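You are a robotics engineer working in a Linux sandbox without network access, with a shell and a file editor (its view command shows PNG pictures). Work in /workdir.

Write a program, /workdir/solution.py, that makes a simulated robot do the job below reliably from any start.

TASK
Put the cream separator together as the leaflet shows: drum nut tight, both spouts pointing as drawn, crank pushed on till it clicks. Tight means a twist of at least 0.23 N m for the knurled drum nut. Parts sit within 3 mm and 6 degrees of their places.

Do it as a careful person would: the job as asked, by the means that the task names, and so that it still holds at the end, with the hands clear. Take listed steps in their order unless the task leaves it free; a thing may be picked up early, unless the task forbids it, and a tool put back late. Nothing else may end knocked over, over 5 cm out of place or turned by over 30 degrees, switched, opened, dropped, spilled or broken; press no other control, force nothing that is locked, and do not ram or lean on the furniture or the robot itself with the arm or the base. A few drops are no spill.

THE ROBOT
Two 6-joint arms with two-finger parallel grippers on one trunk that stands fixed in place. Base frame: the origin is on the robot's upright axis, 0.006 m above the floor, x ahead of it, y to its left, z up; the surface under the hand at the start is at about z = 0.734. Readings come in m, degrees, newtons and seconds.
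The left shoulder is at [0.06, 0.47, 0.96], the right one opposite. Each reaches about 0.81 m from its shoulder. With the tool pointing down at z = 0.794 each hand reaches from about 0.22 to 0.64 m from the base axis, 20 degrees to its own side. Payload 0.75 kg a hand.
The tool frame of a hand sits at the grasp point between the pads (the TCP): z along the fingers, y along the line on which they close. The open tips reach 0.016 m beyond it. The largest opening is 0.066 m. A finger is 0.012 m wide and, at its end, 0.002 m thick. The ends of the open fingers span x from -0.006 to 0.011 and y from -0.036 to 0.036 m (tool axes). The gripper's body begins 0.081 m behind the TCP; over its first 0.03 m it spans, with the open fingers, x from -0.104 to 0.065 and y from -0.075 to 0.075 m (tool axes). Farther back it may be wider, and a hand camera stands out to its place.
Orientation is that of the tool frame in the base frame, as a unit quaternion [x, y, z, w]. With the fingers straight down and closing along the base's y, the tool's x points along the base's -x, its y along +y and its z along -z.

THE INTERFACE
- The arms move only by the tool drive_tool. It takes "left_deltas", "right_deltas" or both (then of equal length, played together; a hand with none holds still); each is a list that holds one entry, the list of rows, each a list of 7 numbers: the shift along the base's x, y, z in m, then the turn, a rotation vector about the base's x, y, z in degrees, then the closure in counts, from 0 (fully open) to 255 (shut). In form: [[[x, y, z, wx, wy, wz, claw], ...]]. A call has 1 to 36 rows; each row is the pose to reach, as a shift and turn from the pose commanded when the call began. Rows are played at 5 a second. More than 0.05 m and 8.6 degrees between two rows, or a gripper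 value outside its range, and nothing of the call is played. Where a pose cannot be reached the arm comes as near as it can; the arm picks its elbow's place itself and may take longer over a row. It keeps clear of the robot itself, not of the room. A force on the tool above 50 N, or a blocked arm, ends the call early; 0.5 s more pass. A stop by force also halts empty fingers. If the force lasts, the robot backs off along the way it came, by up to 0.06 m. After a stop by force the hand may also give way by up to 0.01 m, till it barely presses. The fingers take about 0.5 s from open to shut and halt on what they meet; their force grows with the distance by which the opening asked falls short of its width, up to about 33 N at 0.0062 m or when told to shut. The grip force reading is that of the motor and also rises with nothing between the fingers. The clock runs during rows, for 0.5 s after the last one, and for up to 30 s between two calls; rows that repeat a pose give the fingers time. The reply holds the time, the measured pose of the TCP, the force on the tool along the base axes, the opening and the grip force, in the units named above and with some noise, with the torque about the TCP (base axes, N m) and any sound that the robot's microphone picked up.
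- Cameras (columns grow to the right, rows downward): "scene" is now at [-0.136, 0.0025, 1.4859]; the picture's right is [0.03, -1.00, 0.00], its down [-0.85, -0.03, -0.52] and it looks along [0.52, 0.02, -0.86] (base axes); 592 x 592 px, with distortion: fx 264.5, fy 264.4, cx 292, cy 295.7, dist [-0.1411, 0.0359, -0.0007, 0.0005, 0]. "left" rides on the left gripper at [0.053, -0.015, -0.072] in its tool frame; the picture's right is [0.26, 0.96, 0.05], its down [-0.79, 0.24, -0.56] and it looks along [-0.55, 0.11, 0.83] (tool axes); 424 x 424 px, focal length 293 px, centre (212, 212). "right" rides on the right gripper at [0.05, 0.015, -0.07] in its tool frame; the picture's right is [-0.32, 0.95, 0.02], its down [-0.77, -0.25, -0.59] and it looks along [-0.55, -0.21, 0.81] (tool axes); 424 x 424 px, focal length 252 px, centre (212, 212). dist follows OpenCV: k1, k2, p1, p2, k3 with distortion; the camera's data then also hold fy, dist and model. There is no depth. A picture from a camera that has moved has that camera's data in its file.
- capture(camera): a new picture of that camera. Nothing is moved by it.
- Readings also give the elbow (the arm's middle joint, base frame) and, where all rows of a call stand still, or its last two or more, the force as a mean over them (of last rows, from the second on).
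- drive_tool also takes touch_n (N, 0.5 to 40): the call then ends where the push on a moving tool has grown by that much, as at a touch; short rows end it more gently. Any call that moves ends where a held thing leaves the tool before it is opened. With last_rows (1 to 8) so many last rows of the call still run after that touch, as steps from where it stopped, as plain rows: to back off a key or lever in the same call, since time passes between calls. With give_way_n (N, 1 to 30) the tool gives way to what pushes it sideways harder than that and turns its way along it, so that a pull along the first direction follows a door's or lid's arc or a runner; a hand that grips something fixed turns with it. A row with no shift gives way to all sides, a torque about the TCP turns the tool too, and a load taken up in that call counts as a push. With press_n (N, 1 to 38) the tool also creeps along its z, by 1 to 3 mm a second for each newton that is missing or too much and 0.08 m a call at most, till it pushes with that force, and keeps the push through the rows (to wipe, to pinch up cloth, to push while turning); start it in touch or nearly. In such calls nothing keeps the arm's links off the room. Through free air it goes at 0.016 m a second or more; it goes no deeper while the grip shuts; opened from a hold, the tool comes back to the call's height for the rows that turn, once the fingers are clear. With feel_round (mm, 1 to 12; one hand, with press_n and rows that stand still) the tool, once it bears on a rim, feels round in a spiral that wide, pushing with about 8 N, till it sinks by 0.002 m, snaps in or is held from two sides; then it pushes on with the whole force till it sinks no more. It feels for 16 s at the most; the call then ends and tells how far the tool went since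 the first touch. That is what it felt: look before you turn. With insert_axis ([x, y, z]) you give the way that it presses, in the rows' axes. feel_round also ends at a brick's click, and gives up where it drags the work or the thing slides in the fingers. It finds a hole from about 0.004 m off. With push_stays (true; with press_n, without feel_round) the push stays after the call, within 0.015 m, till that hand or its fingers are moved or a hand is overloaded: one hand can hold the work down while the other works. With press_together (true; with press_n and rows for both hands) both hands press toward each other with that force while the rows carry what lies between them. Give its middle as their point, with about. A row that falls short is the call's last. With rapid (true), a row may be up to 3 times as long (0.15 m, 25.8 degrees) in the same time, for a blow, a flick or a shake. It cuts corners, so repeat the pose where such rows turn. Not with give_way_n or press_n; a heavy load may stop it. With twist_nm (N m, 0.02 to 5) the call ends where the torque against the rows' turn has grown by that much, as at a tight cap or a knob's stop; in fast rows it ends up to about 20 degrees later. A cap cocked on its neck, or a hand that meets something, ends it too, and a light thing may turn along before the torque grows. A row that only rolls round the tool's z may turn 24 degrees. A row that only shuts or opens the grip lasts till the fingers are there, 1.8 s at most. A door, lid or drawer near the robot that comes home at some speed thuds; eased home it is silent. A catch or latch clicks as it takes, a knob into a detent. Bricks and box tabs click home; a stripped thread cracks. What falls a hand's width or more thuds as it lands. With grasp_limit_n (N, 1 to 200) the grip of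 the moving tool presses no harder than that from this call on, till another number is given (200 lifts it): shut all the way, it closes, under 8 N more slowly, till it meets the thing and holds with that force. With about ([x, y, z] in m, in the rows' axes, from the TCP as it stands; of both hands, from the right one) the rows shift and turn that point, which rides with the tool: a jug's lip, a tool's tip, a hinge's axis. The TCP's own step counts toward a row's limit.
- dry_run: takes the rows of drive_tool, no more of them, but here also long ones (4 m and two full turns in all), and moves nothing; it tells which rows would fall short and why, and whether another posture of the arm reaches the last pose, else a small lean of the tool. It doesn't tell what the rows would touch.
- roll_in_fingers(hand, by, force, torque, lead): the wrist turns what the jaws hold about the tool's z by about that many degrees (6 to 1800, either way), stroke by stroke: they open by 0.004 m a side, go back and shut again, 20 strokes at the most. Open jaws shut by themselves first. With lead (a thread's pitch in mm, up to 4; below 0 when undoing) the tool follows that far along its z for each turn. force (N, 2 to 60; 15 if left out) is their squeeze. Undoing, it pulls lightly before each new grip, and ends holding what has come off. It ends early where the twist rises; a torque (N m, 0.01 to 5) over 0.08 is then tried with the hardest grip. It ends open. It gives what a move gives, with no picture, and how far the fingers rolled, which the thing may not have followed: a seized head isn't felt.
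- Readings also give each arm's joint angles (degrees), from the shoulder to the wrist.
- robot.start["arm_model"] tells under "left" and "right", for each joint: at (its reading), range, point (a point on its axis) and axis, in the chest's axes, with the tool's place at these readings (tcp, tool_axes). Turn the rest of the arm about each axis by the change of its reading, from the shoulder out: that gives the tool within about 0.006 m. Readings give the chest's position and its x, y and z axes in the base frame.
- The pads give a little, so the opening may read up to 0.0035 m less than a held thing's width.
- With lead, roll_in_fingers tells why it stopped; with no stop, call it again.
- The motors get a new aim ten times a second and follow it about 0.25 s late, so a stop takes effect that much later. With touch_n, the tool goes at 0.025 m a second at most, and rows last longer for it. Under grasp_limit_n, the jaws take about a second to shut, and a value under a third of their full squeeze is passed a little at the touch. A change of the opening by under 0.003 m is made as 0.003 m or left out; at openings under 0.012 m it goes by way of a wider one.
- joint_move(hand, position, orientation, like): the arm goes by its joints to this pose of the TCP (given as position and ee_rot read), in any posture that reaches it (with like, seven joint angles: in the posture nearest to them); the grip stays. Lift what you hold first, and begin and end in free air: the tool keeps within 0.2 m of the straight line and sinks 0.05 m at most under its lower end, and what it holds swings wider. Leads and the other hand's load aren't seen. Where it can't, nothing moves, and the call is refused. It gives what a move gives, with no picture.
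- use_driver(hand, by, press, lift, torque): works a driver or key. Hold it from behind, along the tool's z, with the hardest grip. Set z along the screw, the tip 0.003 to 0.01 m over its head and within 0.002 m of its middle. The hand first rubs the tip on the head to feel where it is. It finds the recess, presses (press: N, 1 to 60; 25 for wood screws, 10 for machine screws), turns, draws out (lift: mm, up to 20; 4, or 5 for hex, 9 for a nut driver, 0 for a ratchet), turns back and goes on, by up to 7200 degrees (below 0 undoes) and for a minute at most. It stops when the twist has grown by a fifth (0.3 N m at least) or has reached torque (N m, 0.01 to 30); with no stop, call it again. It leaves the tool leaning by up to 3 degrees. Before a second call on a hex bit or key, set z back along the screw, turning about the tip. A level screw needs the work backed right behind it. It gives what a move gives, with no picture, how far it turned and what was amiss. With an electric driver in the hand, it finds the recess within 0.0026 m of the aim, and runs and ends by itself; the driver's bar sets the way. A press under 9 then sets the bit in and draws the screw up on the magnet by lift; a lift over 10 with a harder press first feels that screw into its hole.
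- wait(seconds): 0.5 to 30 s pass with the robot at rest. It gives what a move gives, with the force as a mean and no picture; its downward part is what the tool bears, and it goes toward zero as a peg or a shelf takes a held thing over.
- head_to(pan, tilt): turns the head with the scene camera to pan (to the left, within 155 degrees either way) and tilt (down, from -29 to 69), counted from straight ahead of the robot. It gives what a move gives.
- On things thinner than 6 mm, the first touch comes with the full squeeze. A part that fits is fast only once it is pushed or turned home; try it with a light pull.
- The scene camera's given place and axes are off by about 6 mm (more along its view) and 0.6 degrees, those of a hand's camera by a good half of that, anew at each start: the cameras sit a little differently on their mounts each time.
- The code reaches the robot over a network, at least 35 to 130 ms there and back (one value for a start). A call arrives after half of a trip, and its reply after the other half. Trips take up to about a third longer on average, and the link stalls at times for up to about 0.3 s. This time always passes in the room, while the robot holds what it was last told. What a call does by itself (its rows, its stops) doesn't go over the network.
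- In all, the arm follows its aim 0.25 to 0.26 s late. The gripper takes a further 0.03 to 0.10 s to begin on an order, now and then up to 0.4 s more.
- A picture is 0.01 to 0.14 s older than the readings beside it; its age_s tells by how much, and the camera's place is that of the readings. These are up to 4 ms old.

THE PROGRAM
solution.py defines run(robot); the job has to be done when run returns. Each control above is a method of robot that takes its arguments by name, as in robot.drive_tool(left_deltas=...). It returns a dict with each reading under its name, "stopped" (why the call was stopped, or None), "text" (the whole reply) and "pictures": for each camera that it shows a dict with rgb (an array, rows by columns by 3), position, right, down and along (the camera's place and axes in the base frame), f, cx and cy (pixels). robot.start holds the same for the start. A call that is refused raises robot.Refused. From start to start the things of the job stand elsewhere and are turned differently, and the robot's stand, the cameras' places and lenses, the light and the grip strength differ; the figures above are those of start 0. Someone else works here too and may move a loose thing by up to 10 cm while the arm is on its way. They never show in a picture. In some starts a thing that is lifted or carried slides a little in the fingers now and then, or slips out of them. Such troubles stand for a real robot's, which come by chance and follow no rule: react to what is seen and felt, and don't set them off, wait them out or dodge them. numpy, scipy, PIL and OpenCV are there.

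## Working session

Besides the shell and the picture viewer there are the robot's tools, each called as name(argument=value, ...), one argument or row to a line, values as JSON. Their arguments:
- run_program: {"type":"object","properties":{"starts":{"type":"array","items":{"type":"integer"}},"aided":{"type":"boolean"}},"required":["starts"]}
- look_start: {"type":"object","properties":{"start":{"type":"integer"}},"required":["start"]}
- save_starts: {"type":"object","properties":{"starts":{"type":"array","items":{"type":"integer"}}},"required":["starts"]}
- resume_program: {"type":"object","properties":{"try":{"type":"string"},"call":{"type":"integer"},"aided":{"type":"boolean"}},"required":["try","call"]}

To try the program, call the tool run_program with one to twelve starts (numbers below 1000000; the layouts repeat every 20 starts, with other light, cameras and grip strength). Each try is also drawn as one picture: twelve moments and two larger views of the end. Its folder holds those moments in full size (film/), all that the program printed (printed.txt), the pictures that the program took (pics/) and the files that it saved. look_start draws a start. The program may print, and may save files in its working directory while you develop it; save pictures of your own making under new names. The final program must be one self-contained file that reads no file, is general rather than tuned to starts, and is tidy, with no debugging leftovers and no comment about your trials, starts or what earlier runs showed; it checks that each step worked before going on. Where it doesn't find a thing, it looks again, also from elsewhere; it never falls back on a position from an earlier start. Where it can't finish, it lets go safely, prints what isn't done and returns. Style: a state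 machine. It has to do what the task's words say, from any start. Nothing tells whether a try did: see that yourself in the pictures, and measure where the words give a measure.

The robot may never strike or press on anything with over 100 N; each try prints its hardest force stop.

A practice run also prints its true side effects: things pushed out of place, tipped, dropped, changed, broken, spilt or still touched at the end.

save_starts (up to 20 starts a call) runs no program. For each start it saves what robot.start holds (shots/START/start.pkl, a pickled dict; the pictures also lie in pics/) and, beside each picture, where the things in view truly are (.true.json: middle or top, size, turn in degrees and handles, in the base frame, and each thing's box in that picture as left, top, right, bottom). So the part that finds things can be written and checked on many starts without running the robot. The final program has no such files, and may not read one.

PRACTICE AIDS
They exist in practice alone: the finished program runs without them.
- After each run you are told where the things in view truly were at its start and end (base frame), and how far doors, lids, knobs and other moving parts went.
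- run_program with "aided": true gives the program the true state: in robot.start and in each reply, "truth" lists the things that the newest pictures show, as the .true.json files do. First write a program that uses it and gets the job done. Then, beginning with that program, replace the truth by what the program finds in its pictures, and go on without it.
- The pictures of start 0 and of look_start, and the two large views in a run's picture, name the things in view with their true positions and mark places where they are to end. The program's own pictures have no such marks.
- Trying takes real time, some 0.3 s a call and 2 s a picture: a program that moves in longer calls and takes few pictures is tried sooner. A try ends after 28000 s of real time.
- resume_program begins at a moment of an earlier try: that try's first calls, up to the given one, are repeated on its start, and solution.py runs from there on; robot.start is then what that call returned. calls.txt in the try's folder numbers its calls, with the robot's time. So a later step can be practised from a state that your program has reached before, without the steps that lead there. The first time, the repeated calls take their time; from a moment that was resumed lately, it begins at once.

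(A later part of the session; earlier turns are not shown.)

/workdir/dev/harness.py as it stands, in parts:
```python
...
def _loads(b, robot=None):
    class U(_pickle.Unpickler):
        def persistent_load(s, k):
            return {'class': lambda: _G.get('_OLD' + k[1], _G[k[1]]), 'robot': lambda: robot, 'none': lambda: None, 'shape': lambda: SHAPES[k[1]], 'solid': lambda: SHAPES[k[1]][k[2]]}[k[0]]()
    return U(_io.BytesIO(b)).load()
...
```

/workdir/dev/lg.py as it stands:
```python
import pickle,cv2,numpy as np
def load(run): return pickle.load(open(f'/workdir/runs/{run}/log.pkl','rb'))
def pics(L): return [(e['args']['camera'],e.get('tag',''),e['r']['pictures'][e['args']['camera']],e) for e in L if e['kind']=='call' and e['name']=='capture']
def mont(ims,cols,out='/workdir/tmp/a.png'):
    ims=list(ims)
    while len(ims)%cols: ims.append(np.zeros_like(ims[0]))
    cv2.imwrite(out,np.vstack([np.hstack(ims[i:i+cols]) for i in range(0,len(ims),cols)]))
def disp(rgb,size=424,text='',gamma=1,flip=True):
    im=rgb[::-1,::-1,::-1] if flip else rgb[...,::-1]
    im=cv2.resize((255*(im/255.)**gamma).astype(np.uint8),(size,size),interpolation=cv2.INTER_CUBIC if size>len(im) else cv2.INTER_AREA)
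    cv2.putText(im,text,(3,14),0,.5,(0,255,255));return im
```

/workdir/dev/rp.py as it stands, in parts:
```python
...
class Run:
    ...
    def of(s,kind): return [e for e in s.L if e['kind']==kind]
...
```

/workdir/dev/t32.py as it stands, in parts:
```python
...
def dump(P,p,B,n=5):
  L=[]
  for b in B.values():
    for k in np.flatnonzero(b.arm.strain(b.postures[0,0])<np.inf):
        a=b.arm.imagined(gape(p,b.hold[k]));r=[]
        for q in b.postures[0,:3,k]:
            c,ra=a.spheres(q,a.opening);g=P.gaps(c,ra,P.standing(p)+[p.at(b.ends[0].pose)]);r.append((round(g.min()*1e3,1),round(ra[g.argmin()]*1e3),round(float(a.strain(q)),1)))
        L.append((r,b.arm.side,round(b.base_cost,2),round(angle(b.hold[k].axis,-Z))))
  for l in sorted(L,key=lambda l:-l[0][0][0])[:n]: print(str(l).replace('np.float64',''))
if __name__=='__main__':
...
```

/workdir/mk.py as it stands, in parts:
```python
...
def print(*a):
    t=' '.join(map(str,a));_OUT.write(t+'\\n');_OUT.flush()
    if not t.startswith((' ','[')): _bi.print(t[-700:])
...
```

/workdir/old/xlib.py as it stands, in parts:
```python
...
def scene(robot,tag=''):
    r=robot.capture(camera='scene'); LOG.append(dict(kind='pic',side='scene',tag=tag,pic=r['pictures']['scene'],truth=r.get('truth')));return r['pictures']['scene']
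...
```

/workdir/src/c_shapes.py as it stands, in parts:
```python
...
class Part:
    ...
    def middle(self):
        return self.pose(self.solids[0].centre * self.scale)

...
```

```bash
cd /workdir && grep -n -i "plug\|stand" runs/037_start203/out.txt | cut -c1-200 | head -20; ls runs/037_start203 | head -20; cat dev/harness.py; cat dev/gen.py | head -70
```

```text
13:   find plug 45 14 12 [0.334, -0.253]
15:   find stand 68 44 34 [0.332, -0.231]
16:   find plug 56 50 39 [0.333, -0.252]
728:[908] CHOOSE 18 plug  cpu 93
730:[908] APPROACH 18 plug  cpu 93
731:   track plug [910] merit 69 69 69 moved [ 1.  -0.4 -0. ] [-0.  0. -0.] on body 
732:[910] GRASP 18 plug  cpu 93
737:[916] LIFT 18 plug  cpu 93
738:[917] CARRY 18 plug  cpu 93
739:[920] ALIGN 18 plug  cpu 94
740:   track plug [923, 922] merit 70 70 70 70 70 moved [ 0.   1.4 -0.2] [0.6 0.2 0. ] on body [ -0.3   1.7 327.6]
741:[923] LOWER 18 plug  cpu 94
748:[929] PRESS 18 plug  cpu 94
756:[937] RELEASE 18 plug  cpu 94
757:[942] VERIFY 18 plug  cpu 94
758:   track plug [943, 944] merit 61 61 61 61 61 61 28 23 26 24 21 moved [ 0.1  1.  -0.7] [ 0.  -0.2  0. ] on body [  0.2   1.  278.8]
calls.txt
film
film.png
log.pkl
out.txt
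pics
printed.txt
solution.py


# ---- development harness
import sys, pickle as _pickle, traceback as _tb, time as _time, io as _io, base64 as _b64, zlib as _zlib
_LOG = []; _G = globals(); _SPY = [None]; _RGB = {}; _RESUME = None; _UNTIL = None; _TRUTH = {}
np.set_printoptions(linewidth=200, suppress=True, precision=1)
class _Halt(BaseException): pass
def _dumps(o):
    ids = {id(s): ('solid', k, i) for k, v in SHAPES.items() for i, s in enumerate(v)}
    ids.update({id(v): ('shape', k) for k, v in SHAPES.items()})
    class P(_pickle.Pickler):
        def persistent_id(s, x):
            if isinstance(x, type) and _G.get(x.__name__) is x: return ('class', x.__name__)
            if x is _SPY[0]: return ('robot',)
            if isinstance(x, View): return ('none',)
            return ids.get(id(x))
    f = _io.BytesIO(); P(f).dump(o); return f.getvalue()
def _loads(b, robot=None):
    class U(_pickle.Unpickler):
        def persistent_load(s, k):
            return {'class': lambda: _G.get('_OLD' + k[1], _G[k[1]]), 'robot': lambda: robot, 'none': lambda: None, 'shape': lambda: SHAPES[k[1]], 'solid': lambda: SHAPES[k[1]][k[2]]}[k[0]]()
    return U(_io.BytesIO(b)).load()
def note(kind, **k):
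    n = _SPY[0].n if _SPY[0] else 0
    if kind == 'state':
        job = k.pop('job'); k['done'] = job.done; k['snap'] = _dumps(job); _G['_JOB'] = job
        print('[%d] %s %d %s  cpu %.0f' % (n, k['state'].upper(), job.done, (STEPS + ['-'])[job.done], _time.process_time()))
        if _UNTIL and _UNTIL(job, k['state']): _LOG.append(dict(kind=kind, n=n, **k)); raise _Halt()
    elif kind == 'track':
        p = k.pop('part'); g = k.pop('guess'); w = _JOB.world
        k['views'] = [dict(n=_RGB.get(id(v.rgb), (0,))[0], side=v.arm.side, p=v.pose.p, R=v.pose.R, f=v.focal, c=v.centre, free=np.packbits(v.free)) for v in k['views']]
        k['part'] = (p.kind, p.pose.p, p.pose.R); k['parts'] = [(o.kind, o.pose.p, o.pose.R, o.place) for o in w.parts if o is not p]; k['scale'] = w.scale
        if sys._getframe(2).f_code.co_name != 'settle': print('   track', p.kind, [v['n'] for v in k['views']], 'merit', ' '.join('%d' % (m * 100) for m in k['merits']), 'moved', (p.pose.p - g.p) * 1e3, np.degrees(rotvec(p.pose.R @ g.R.T)), 'on body', w.one('body').local(p.pose.p) * 1e3 if p.place != 'table' else '')
    elif kind == 'miss':
        a = k.pop('arm'); g = k.pop('goal'); F = turn(Z, heading(g.p - a.shoulder))
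        k['miss'] = (a.tool().p - g.p) @ F * 1e3
        print('   [%d] miss' % n, k['miss'], '%.1fdeg' % a.tool().angle(g), 'open %.1f' % (a.opening * 1e3), 'F', np.array(a.reply.get(a.side + '_mean force', a.reply[a.side + '_force'])) @ F, 'T', np.array(a.reply[a.side + '_ft_torque']).tolist())
    elif kind == 'plan':
        p = k.pop('plan')
        if p.arm: print('   plan %.2f' % p.cost, p.arm.side, 'lean %.0f' % (angle(p.hold.axis, -Z) * np.sign(-p.hold.R[2, 0] + 1e-6)), 'q', np.round(np.degrees(p.arm.joints(_JOB.part.pose @ p.hold))), np.round(np.degrees(p.arm.joints(p.goal.pose @ p.hold))))
        else: print('   no plan')
    elif kind == 'find': print('   find', k['what'], ' '.join('%d' % (m * 100) for m, p in k['tried'][:10 if k['what'] == 'disc' else 3]), k['tried'][0][1].tolist() if k['tried'] else '')
    elif kind not in ('call', 'start'): print('   [%d]' % n, kind, k)
    _LOG.append(dict(kind=kind, n=n, **k))
def _slim(r):
    r = dict(r); r['pictures'] = {c: {a: b for a, b in p.items() if a != 'rgb'} for c, p in r.get('pictures', {}).items()}; return r
class _Spy:
    def __init__(s, r): s._r = r; s.start = r.start; s.Refused = r.Refused; s.n = 0
    def __getattr__(s, name):
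        def call(**k):
            s.n += 1
            r = getattr(s._r, name)(**k)
            if name == 'capture':
                for p in r['pictures'].values(): _RGB[id(p['rgb'])] = (s.n, p['rgb'])
            note(kind='call', name=name, args=k, r=_slim(r))
            extra = [l for l in r['text'].split('\n') if l and not l.startswith(('time_s', 'left', 'right', 'chest', 'head', 'stops so', 'stopped in'))]
            if extra and name != 'capture': print('   [%d] >>' % s.n, ' | '.join(extra)[:400])
            return r
        return call
_run = run
def run(robot):
    _LOG.clear(); spy = _SPY[0] = _Spy(robot); note(kind='start', r=_slim(robot.start)); t = _time.time()
    try:
        if _RESUME:
            _R = min(_RESUME, key=lambda r: abs(r[3] - robot.start.get('time_s',-1))); spy.n = _R[0]; job = _loads(_zlib.decompress(_b64.b64decode(_R[2])), spy); _G['_JOB'] = job
            if '_patch' in _G: _patch(job)
            job.run(getattr(job, _R[1]))
        else: _run(spy)
    except _Halt: pass
    except Exception: print(_tb.format_exc())
    _pickle.dump(_LOG, open('log.pkl', 'wb')); print('wall', round(_time.time() - t), 'cpu', round(_time.process_time()), 'calls', spy.n)
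"""random layouts from the recorded ones: gen.py first last"""
from t27 import *
NS=sorted(int(f[2:-4]) for f in glob.glob('w/*.pkl'))
def make(seed):
    rng=np.random.default_rng(seed);n=rng.choice(NS);j=layout(n);w=j.world;b=w.one('body')
    if not w.one('plug'): w.parts.append(w.laid('plug',w.one('stand').pose.p))
    groups=[['ring','cross'],['carrier'],['top disc'],['cover'],['nut'],['float'],['stand','plug'],['crank']]
    pool=[(g[0],x.one('body').pose.local(x.one(g[0]).pose.p)) for x in (layout(m).world for m in NS) for g in groups]
    placed=[p for p in w.parts if p.kind not in sum(groups,[])]
    for g in groups:
        ps=[w.one(k) for k in g]
        while True:
            k,xy=pool[rng.integers(len(pool))]
            if k!=g[0] and rng.random()>(.04 if g[0] not in('ring','crank') else 0): continue
            at=b.pose(xy)+rng.normal(size=3)*.02;d=(at-ps[0].pose.p)*[1,1,0];new=[p.at(p.pose.shifted(d).turned(turn(Z,rng.uniform(-30,30)*(p.kind=='crank')))) for p in ps];pts=np.vstack([p.surface(.006) for p in new])
            if min(np.linalg.norm((a.shoulder-at)[:2]) for a in w.arms)<.735 and at[0]>.25 and w.bench.distance(pts*[1,1,0]+Z*w.table).max()<.002 and all(o.distance(pts*[1,1,0]+Z*(w.table+h)).min()>.008 for o in placed+w.room for h in(.005,.03,.055,.09)): break
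        for p,q in zip(ps,new): p.pose=q.pose
        placed+=ps
    return n,j
if __name__=='__main__':
  for seed in range(int(sys.argv[1]),int(sys.argv[2])):
    n,j=make(seed);t0=time.process_time();out=simulate(j);print(seed,'(%d) %.0fs'%(n,time.process_time()-t0),', '.join(out),flush=True)
```

save_starts(
  starts=[200,201,202,203,205,206,208,209,217,218],
)

```text
shots/200: start.pkl, pics/000_scene.true.json, pics/000_right.true.json, pics/000_left.true.json
shots/201: start.pkl, pics/000_scene.true.json, pics/000_right.true.json, pics/000_left.true.json
shots/202: start.pkl, pics/000_scene.true.json, pics/000_right.true.json, pics/000_left.true.json
shots/203: start.pkl, pics/000_scene.true.json, pics/000_right.true.json, pics/000_left.true.json
shots/205: start.pkl, pics/000_scene.true.json, pics/000_right.true.json, pics/000_left.true.json
shots/206: start.pkl, pics/000_scene.true.json, pics/000_right.true.json, pics/000_left.true.json
shots/208: start.pkl, pics/000_scene.true.json, pics/000_right.true.json, pics/000_left.true.json
shots/209: start.pkl, pics/000_scene.true.json, pics/000_right.true.json, pics/000_left.true.json
shots/217: start.pkl, pics/000_scene.true.json, pics/000_right.true.json, pics/000_left.true.json
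shots/218: start.pkl, pics/000_scene.true.json, pics/000_right.true.json, pics/000_left.true.json
```

```bash
cd /workdir && ls shots/203 shots/203/pics; python - <<'E'
import json,glob
d=json.load(open(glob.glob('shots/203/pics/*scene*.true.json')[0]))
print(type(d), (d if isinstance(d,list) else list(d.values())[0])[:2] if not isinstance(d,dict) else {k:(v[:1] if isinstance(v,list) else v) for k,v in d.items()})
E
cat dev/rp.py | head -40
```

```text
shots/203:
pics
start.pkl

shots/203/pics:
000_left.json
000_left.png
000_left.true.json
000_right.json
000_right.png
000_right.true.json
000_scene.json
000_scene.png
000_scene.true.json
<class 'dict'> {'time_s': 0.0, 'things': [{'name': 'rubber sealing ring', 'centre': [0.329, -0.338, 0.758], 'size': [0.079, 0.079, 0.004], 'yaw': -106.0, 'tilt': 0, 'foot_top_z': [0.756, 0.76], 'box': [398, 366, 428, 392]}]}
import sys,glob,time,json,os,pickle,re
os.environ['OPENBLAS_NUM_THREADS']='1'
sys.path.insert(0,'/workdir/dev')
from lg import mont,disp
for _f in sorted(glob.glob('/workdir/src/*.py'))+['/workdir/dev/harness.py']: exec(compile(open(_f).read(),_f,'exec'))
class Run:
    def __init__(s,name):
        s.dir=sorted(glob.glob('/workdir/runs/'+name.replace(':','_start')))[-1];s.L=pickle.load(open(s.dir+'/log.pkl','rb'))
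        s.calls={e['n']:e for e in s.L if e['kind']=='call'};caps=[n for n,e in s.calls.items() if e['name']=='capture']
        fs=sorted((f for f in glob.glob(s.dir+'/pics/*.png')),key=lambda f:int(os.path.basename(f).split('_')[0]));s.files=dict(zip(caps[::-1],fs[::-1]))
    def rgb(s,n): return cv2.imread(s.files[n])[...,::-1].copy()
    def of(s,kind): return [e for e in s.L if e['kind']==kind]
    def reply(s,n):
        r=dict(s.calls[n]['r'])
        if n in s.files: r['pictures']={c:dict(p,rgb=s.rgb(n)) for c,p in r['pictures'].items()}
        return r
    def job(s,n,robot=None):
        e=[e for e in s.of('state') if e['n']<=n][-1];j=_loads(e['snap'],robot);globals()['_JOB']=j;return j
    def view(s,n,job):
        side=s.calls[n]['args']['camera'];a=job.arms[side=='right'];m=max(k for k in s.calls if k<n and k not in s.files)
        for b in job.arms: b.read(s.reply(m))
        p=s.reply(n)['pictures'][side];_RGB[id(p['rgb'])]=(n,p['rgb']);v=View(a,p);o=job.planner.other(a);v.blank(*o.spheres(o.q,o.opening));return v
    def truth(s,n,name=''):
        return [t for t in s.calls[n]['r'].get('truth',[]) if name in t['name']]
def tile(run,e,vd,size=400,zoom=1.,every=True):
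    v=View.__new__(View);v.rgb=run.rgb(vd['n']);v.size=np.array(v.rgb.shape[1::-1]);v.pose=Pose(vd['p'],vd['R']);v.focal=vd['f'];v.centre=vd['c'];v.free=np.unpackbits(vd['free'])[:v.rgb[...,0].size].reshape(v.rgb.shape[:2])>0
    p=Part(e['part'][0],Pose(*e['part'][1:]),e['scale']);others=[Part(k,Pose(a,R),1 if k=='leaflet' else e['scale']) for k,a,R,pl in e['parts']]
    return paint(v,p,others,size,zoom,'%d %s %s %d'%(vd['n'],vd['side'][0],p.kind,max(e['merits'])*100),every)
def paint(v,p,others,size=400,zoom=1.,text='',every=True):
    half=np.clip((max(p.solids[0].radius,.06 if p.kind=='crank' else 0)*1.3+.025)*v.focal/max(v.pose.local(p.middle)[2],.03)/zoom,20,212);c=np.clip(v.project(p.middle),half,424-half);k=size/2/half
    M=np.array([[-k,0,size/2+k*c[0]],[0,-k,size/2+k*c[1]]]);im=cv2.warpAffine((255*(v.rgb[...,::-1]/255.)**.8).astype(np.uint8),M,(size,size),flags=cv2.INTER_CUBIC)
    for ps,col in((others,(255,0,255)),([p],(0,255,0))) if every else ():
        if ps:
          for u in v.outline(ps,others+[p],spacing=max(2.5,7/k**.6))[1]@M[:,:2].T+M[:,2]: cv2.circle(im,tuple(map(int,np.round(u*16))),10,col,-1,cv2.LINE_AA,4)
    cv2.putText(im,text,(3,14),0,.5,(0,255,255));return im
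def layout(n): return _loads(open('/workdir/dev/w/%s.pkl'%n,'rb').read())
def topview(w,text='',k=360):
    im=np.full((int(.8*k),int(1.5*k),3),255,np.uint8);P=lambda p:np.c_[(.75-p[:,1])*k,(.98-p[:,0])*k].round().astype(int)
    col={'ring':(0,0,255),'carrier':(255,0,0),'top disc':(0,140,160),'cover':(80,80,80),'milk spout':(200,200,0),'cream spout':(0,220,255),'chamber':(0,160,0),'float':(255,0,255),'body':(0,0,150),'nut':(0,100,255),'plug':(150,0,100),'crank':(0,0,0)}
    for a in w.arms:
```

```bash
cd /workdir/dev && cat > t49.py <<'E'
from rp import *
N={'rubber sealing ring':'ring','disc carrier':'carrier','cone disc':'disc','brass top disc':'top disc','drum cover':'cover','float chamber':'chamber','red float':'float','milk tank':'tank','white tap plug':'plug','knurled drum nut':'nut','plug holder':'stand'}
for d in sorted(glob.glob('../runs/'+sys.argv[1])):
    s=d.split('start')[-1]
    if not os.path.exists(f'../shots/{s}'): continue
    r=Run(os.path.basename(d));T=json.load(open(f'../shots/{s}/pics/000_scene.true.json'))['things']
    e=[e for e in r.of('state') if e['state']=='choose'][0];j=_loads(e['snap']);out=[]
    for t in T:
        k=N.get(t['name'])
        if not k: continue
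        ds=[np.linalg.norm(p.middle[:2]-t['centre'][:2]) for p in j.world.parts if p.kind==k] or [9]
        if min(ds)>.008: out.append((k,round(min(ds)*1e3)))
    print(s,len(T),out,[ (t['centre'],t['tilt']) for t in T if 'plug' in t['name']])
E
python t49.py '037*'
```

```text
Traceback (most recent call last):
  File "/workdir/dev/t49.py", line 7, in <module>
    e=[e for e in r.of('state') if e['state']=='choose'][0];j=_loads(e['snap']);out=[]
                                                              ^^^^^^
NameError: name '_loads' is not defined
```

```bash
cd /workdir/dev && sed -i 's/j=_loads(e\[.snap.\])/j=r.job(e["n"])/' t49.py && python t49.py '037*'
```

```text
200 16 [] []
201 16 [('disc', 9), ('disc', 9), ('disc', 8), ('top disc', 11), ('chamber', 10)] []
202 16 [] []
203 16 [] []
205 16 [] []
206 16 [] []
208 16 [] []
209 16 [] []
217 16 [('ring', 9)] []
218 16 [] []
```

```bash
cd /workdir && ls runs/037_start203/film | head -20 && python - <<'E'
import cv2,json,numpy as np,glob
ims=[]
for f in ['shots/203/pics/000_scene.png']+sorted(glob.glob('runs/037_start203/pics/*scene.png'))[:2]:
    c=json.load(open(f[:-3]+'json'));im=cv2.imread(f)
    p=np.array([.331,-.24,.79])-c['position'];x=np.array([p@c['right'],p@c['down']])/(p@c['along']);r=x@x;u=(x*(1+c['dist'][0]*r+c['dist'][1]*r*r)*c['f']+[c['cx'],c['cy']]).astype(int)
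    ims.append(cv2.resize(im[u[1]-35:u[1]+35,u[0]-35:u[0]+35],(350,350),interpolation=cv2.INTER_CUBIC));print(f)
cv2.imwrite('tmp/a.png',np.hstack(ims))
E
```

```text
00_0s.png
01_32s.png
02_98s.png
03_191s.png
04_309s.png
05_433s.png
06_668s.png
07_919s.png
08_1133s.png
09_1325s.png
10_1642s.png
11_1845s.png
shots/203/pics/000_scene.png
runs/037_start203/pics/000_scene.png
runs/037_start203/pics/005_scene.png
```

View /workdir/tmp/a.png

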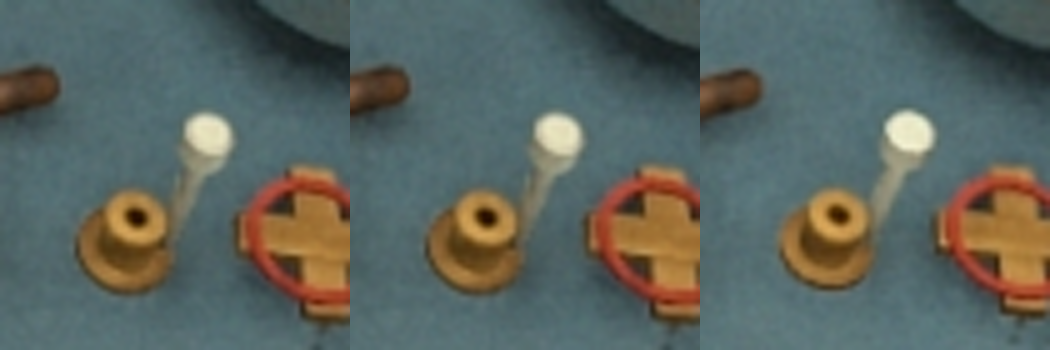

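```bash
cd /workdir/dev && cat t40.py; python t40.py '0[23]*' 2>&1 | tail -40
```

```text
import glob,re,sys
for f in sorted(glob.glob('/workdir/runs/0%s_start*/out.txt'%sys.argv[1])):
    for l in open(f):
        m=re.match(r'\[(\d+)\] ([A-Z_]+) \d+ (.*?)  ',l)
        if m: st=m.groups()
        if l.startswith('   plan'): plan=l.strip()[:30]
        if 'left the tool' in l and not l.startswith(' '): print(f.split('/')[3],st,plan,l[:36])
```

```bash
cd /workdir/dev && python t40.py '[1234]*' 2>&1 | tail -40; cd ..; for f in runs/0{29,37}_*/printed.txt; do echo "$f: $(grep -v '^wall' $f | tr '\n' '|' | cut -c1-420)"; done
```

```text
027_start3 ('545', 'CARRY', 'nut') plan 0.80 left lean 35 q [-52. carry: stopped in row 7 (left hand):
027_start9 ('485', 'CARRY', 'nut') plan 0.53 left lean 25 q [-67. carry: stopped in row 6 (left hand):
028_start107 ('476', 'LIFT', 'nut') plan 4.14 right lean 55 q [ 52 lift: stopped in row 6 (right hand):
028_start111 ('807', 'LIFT', 'tank') plan 0.16 right lean 17 q [ 23 lift: stopped in row 7 (right hand):
028_start117 ('516', 'TIGHTEN', 'nut') plan 0.63 right lean 35 q [ 59 tighten: stopped in row 17 (right ha
028_start117 ('715', 'TIGHTEN', 'nut') plan 0.63 right lean 35 q [ 59 tighten: stopped in row 22 (right ha
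029_start210 ('71', 'CARRY', 'ring') plan 3.02 right lean 49 q [  3 carry: stopped in row 6 (right hand)
029_start213 ('406', 'CARRY', 'top disc') plan 16.70 left lean 42 q [-27 carry: stopped in row 11 (left hand)
029_start213 ('521', 'TIGHTEN', 'nut') plan 0.40 left lean 15 q [-58. tighten: stopped in row 16 (left han
029_start214 ('455', 'LIFT', 'top disc') plan 0.42 left lean 35 q [-14. lift: stopped in row 6 (left hand): 
029_start219 ('677', 'LIFT', 'milk spout') plan 4.98 left lean 55 q [ -9. lift: stopped in row 7 (left hand): 
037_start203 ('676', 'CARRY', 'milk spout') plan 4.23 right lean 61 q [ 46 carry: stopped in row 7 (right hand)
037_start205 ('77', 'LIFT', 'ring') plan 2.33 right lean 42 q [ 54 lift: stopped in row 9 (right hand):
037_start205 ('445', 'LIFT', 'top disc') plan 0.24 left lean 15 q [  13 lift: stopped in row 6 (left hand): 
037_start205 ('729', 'CARRY', 'cream spout') plan 0.48 right lean 25 q [ 42 carry: stopped in row 6 (right hand)
037_start205 ('752', 'CARRY', 'cream spout') plan 0.33 right lean 15 q [ 40 carry: stopped in row 8 (right hand)
037_start206 ('607', 'LIFT', 'cream spout') plan 2.02 left lean 42 q [ -49 lift: stopped in row 9 (left hand): 
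037_start208 ('639', 'CARRY', 'milk spout') plan 0.97 right lean 49 q [ 45 carry: stopped in row 3 (right hand)
runs/029_start204/printed.txt: grasp: the fingers are held back|The separator is put together.|
runs/029_start207/printed.txt: The separator is put together.|
runs/029_start210/printed.txt: carry: stopped in row 6 (right hand): the held thing left the tool; the commanded pose is now the measured one|The separator is put together.|
runs/029_start211/printed.txt: tighten: the fingers have missed the nut|The separator is put together.|
runs/029_start212/printed.txt: The separator is put together.|
runs/029_start213/printed.txt: carry: stopped in row 11 (left hand): the held thing left the tool; the commanded pose is now the measured one|tighten: stopped in row 16 (left hand): the held thing left the tool; the commanded pose is now the measured one|The separator is put together.|
runs/029_start214/printed.txt: lift: stopped in row 6 (left hand): the held thing left the tool; the commanded pose is now the measured one|lift: the tank doesn't come free|
runs/029_start215/printed.txt: The separator is put together.|
runs/029_start216/printed.txt: lift: stopped in row 9 (left hand): the force on the tool passed its limit at 50 N (the readings are from after the stop); the commanded pose is now the measured one|lift: the cover doesn't come free|The separator is put together.|
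runs/029_start219/printed.txt: lift: stopped in row 7 (left hand): the held thing left the tool; the commanded pose is now the measured one|The separator is put together.|
runs/037_start200/printed.txt: The separator is put together.|
runs/037_start201/printed.txt: The separator is put together.|
runs/037_start202/printed.txt: The separator is put together.|
runs/037_start203/printed.txt: carry: stopped in row 7 (right hand): the held thing left the tool; the commanded pose is now the measured one|The separator is put together.|
runs/037_start205/printed.txt: lift: stopped in row 9 (right hand): the held thing left the tool; the commanded pose is now the measured one|lift: stopped in row 6 (left hand): the held thing left the tool; the commanded pose is now the measured one|carry: stopped in row 6 (right hand): the held thing left the tool; the commanded pose is now the measured one|carry: stopped in row 8 (right hand): the held thing left the tool; the commanded pose is 
runs/037_start206/printed.txt: lift: stopped in row 9 (left hand): the held thing left the tool; the commanded pose is now the measured one|The separator is put together.|
runs/037_start208/printed.txt: carry: stopped in row 3 (right hand): the held thing left the tool; the commanded pose is now the measured one|The separator is put together.|
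runs/037_start209/printed.txt: tighten: stopped in row 23 (left hand): the force on the tool passed its limit at 50 N (the readings are from after the stop); the commanded pose is now the measured one|The separator is put together.|
runs/037_start217/printed.txt: The separator is put together.|
runs/037_start218/printed.txt: The separator is put together.|
```

```bash
cd /workdir && n=$(grep -n "passed its limit" runs/037_start209/out.txt | head -1 | cut -d: -f1); sed -n "$((n-14)),$((n+22))p" runs/037_start209/out.txt | sed 's/np.float64//g' | cut -c1-190; python -c "import pyflakes" ; python -c "import vulture"; grep -n "\.match\|= world.fit\|= self.fit\|force=\|fingers(.*,.*)" src/*.py | cut -c1-140; awk 'length>120' src/*.py | wc -l
```

```text
   [588] miss [-0.2  0.8 -0.9] 0.3deg open 42.8 F [-23.    3.5  -3.7] T [-0.08, -0.17, -0.1]
   [591] stroke {'degrees': 120, 'stopped': False, 'left': (0.6192805053399919), 'T': 0.23}
   [594] miss [ 0.3 -0.4 -0.1] 0.4deg open 42.8 F [-21.8   4.8  -3.3] T [-0.27, -0.07, -0.19]
   [597] stroke {'degrees': 120, 'stopped': False, 'left': (0.11928050534004697), 'T': 0.26}
   [600] miss [ 0.2 -0.1 -0.3] 0.2deg open 42.8 F [-19.4   3.6  -3. ] T [-0.22, -0.1, -0.13]
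   [603] stroke {'degrees': 120, 'stopped': False, 'left': (0.0), 'T': 0.58}
   [606] miss [-0.   0.2 -0.1] 0.3deg open 42.8 F [-21.3   4.9  -3.1] T [-0.26, -0.05, -0.18]
   [608] stop {'text': '', 'stopped': 'stopped in row 6 (left hand): the torque grew by the amount asked; the commanded pose is now the measured one'}
   [608] stroke {'degrees': 120, 'stopped': True, 'left': (0.0), 'T': -0.46}
[611] TIGHTEN 12 nut  cpu 77
   [615] miss [-0.7 -0.8 -3.1] 0.6deg open 43.0 F [ 5.2 -2.3  5.2] T [0.17, 0.24, 0.19]
   [616] miss [-0.2  0.3  0.1] 0.2deg open 43.0 F [ 3.1 -1.1  4.5] T [0.29, 0.13, 0.18]
   [617] miss [-0.1  0.9  0.5] 0.1deg open 43.0 F [ 3.5 -1.1  5.1] T [0.26, 0.1, 0.16]
   [618] miss [ 0.3 -0.1 -0.7] 0.2deg open 43.0 F [ 2.9 -1.5  6.1] T [0.24, 0.16, 0.18]
   [620] stop {'text': '', 'stopped': 'stopped in row 23 (left hand): the force on the tool passed its limit at 50 N (the readings are from after the stop); the commanded pose is now the mea
tighten: stopped in row 23 (left hand): the force on the tool passed its limit at 50 N (the readings are from after the stop); the commanded pose is now the measured one
[620] RECOVER 12 nut  cpu 77
[623] TIGHTEN 12 nut  cpu 78
   [627] miss [-0.4  1.  -1. ] 0.5deg open 42.8 F [ 3.1 -0.9  4.7] T [0.25, 0.18, 0.19]
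   [628] miss [ 0.5 -0.7 -0.2] 0.2deg open 42.8 F [ 3.5 -1.3  4.5] T [0.31, 0.07, 0.19]
   [629] miss [-0.5 -0.6 -2.9] 0.5deg open 42.8 F [ 3.4 -2.7  4.9] T [0.27, 0.08, 0.21]
   [630] miss [-0.3  0.5 -3.9] 0.6deg open 42.8 F [-18.5   3.7  -1.5] T [-0.12, 0.05, -0.09]
   [631] miss [ 0.9 -0.1 -0.8] 0.1deg open 42.8 F [ 3.7 -2.3  4.5] T [0.27, 0.08, 0.16]
   [632] miss [-0.4  1.  -1.2] 0.5deg open 42.8 F [ 3.3 -0.8  2.8] T [-0.21, 0.02, -0.17]
   [633] miss [ 0.4 -0.2  1.1] 0.5deg open 42.8 F [-24.9   5.3  -3.2] T [-0.13, -0.25, -0.2]
   [636] stroke {'degrees': 140, 'stopped': False, 'left': (0.0), 'T': 0.5}
   [639] miss [ 0.3 -0.9  0.1] 0.3deg open 42.8 F [-24.4   5.3  -3.4] T [-0.14, -0.2, -0.24]
   [641] stop {'text': '', 'stopped': 'stopped in row 3 (left hand): the torque grew by the amount asked; the commanded pose is now the measured one'}
   [641] stroke {'degrees': 140, 'stopped': True, 'left': (0.0), 'T': -0.28}
[644] VERIFY 12 nut  cpu 79
   track nut [645, 646] merit 64 63 63 63 64 64 9 moved [-3.3 -2.2  2.7] [-1.8 -1.2 -0. ] on body [ -3.5  -2.3 218.6]
   track nut [645, 646, 648] merit 62 62 63 13 moved [ 0.2 -0.   0.7] [-0.4 -0.6 -0. ] on body [  0.3  -0.  216.4]
[648] CHOOSE 13 milk spout  cpu 79
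   plan 0.15 left lean 25 q [-22. -37.  69.  10.  36. -26.] [-36. -48.  64.   4.  50. -14.]
[648] APPROACH 13 milk spout  cpu 79
   track milk spout [651] merit 69 67 69 moved [ 1.2 -0.7 -0.7] [ 0.  -0.   0.1] on body 
[651] GRASP 13 milk spout  cpu 80
src/b_arm.py:295:    def fingers(self, opening, force=200):
src/e_world.py:72:            view.match = found.sum() / (len(found) + 10)
src/h_job.py:175:            self.arm.fingers(gape(self.part, self.plan.hold))
src/h_job.py:200:            arm.fingers(girth(self.part, self.plan.hold) + 3 * MM)
src/h_job.py:202:        arm.fingers(gape(self.part, self.plan.hold))
src/h_job.py:375:            note(kind="press", force=round(force), at=self.world.one("body").local(self.part.pose.p) / MM, off=(arm.tool().
src/h_job.py:449:        arm.fingers(girth(spout, hold) + 4 * MM)
src/h_job.py:499:            arm.fingers(gape(nut, stroke[0]))
73Traceback (most recent call last):
  File "<string>", line 1, in <module>
    import pyflakes
ModuleNotFoundError: No module named 'pyflakes'
Traceback (most recent call last):
  File "<string>", line 1, in <module>
    import vulture
ModuleNotFoundError: No module named 'vulture'
```

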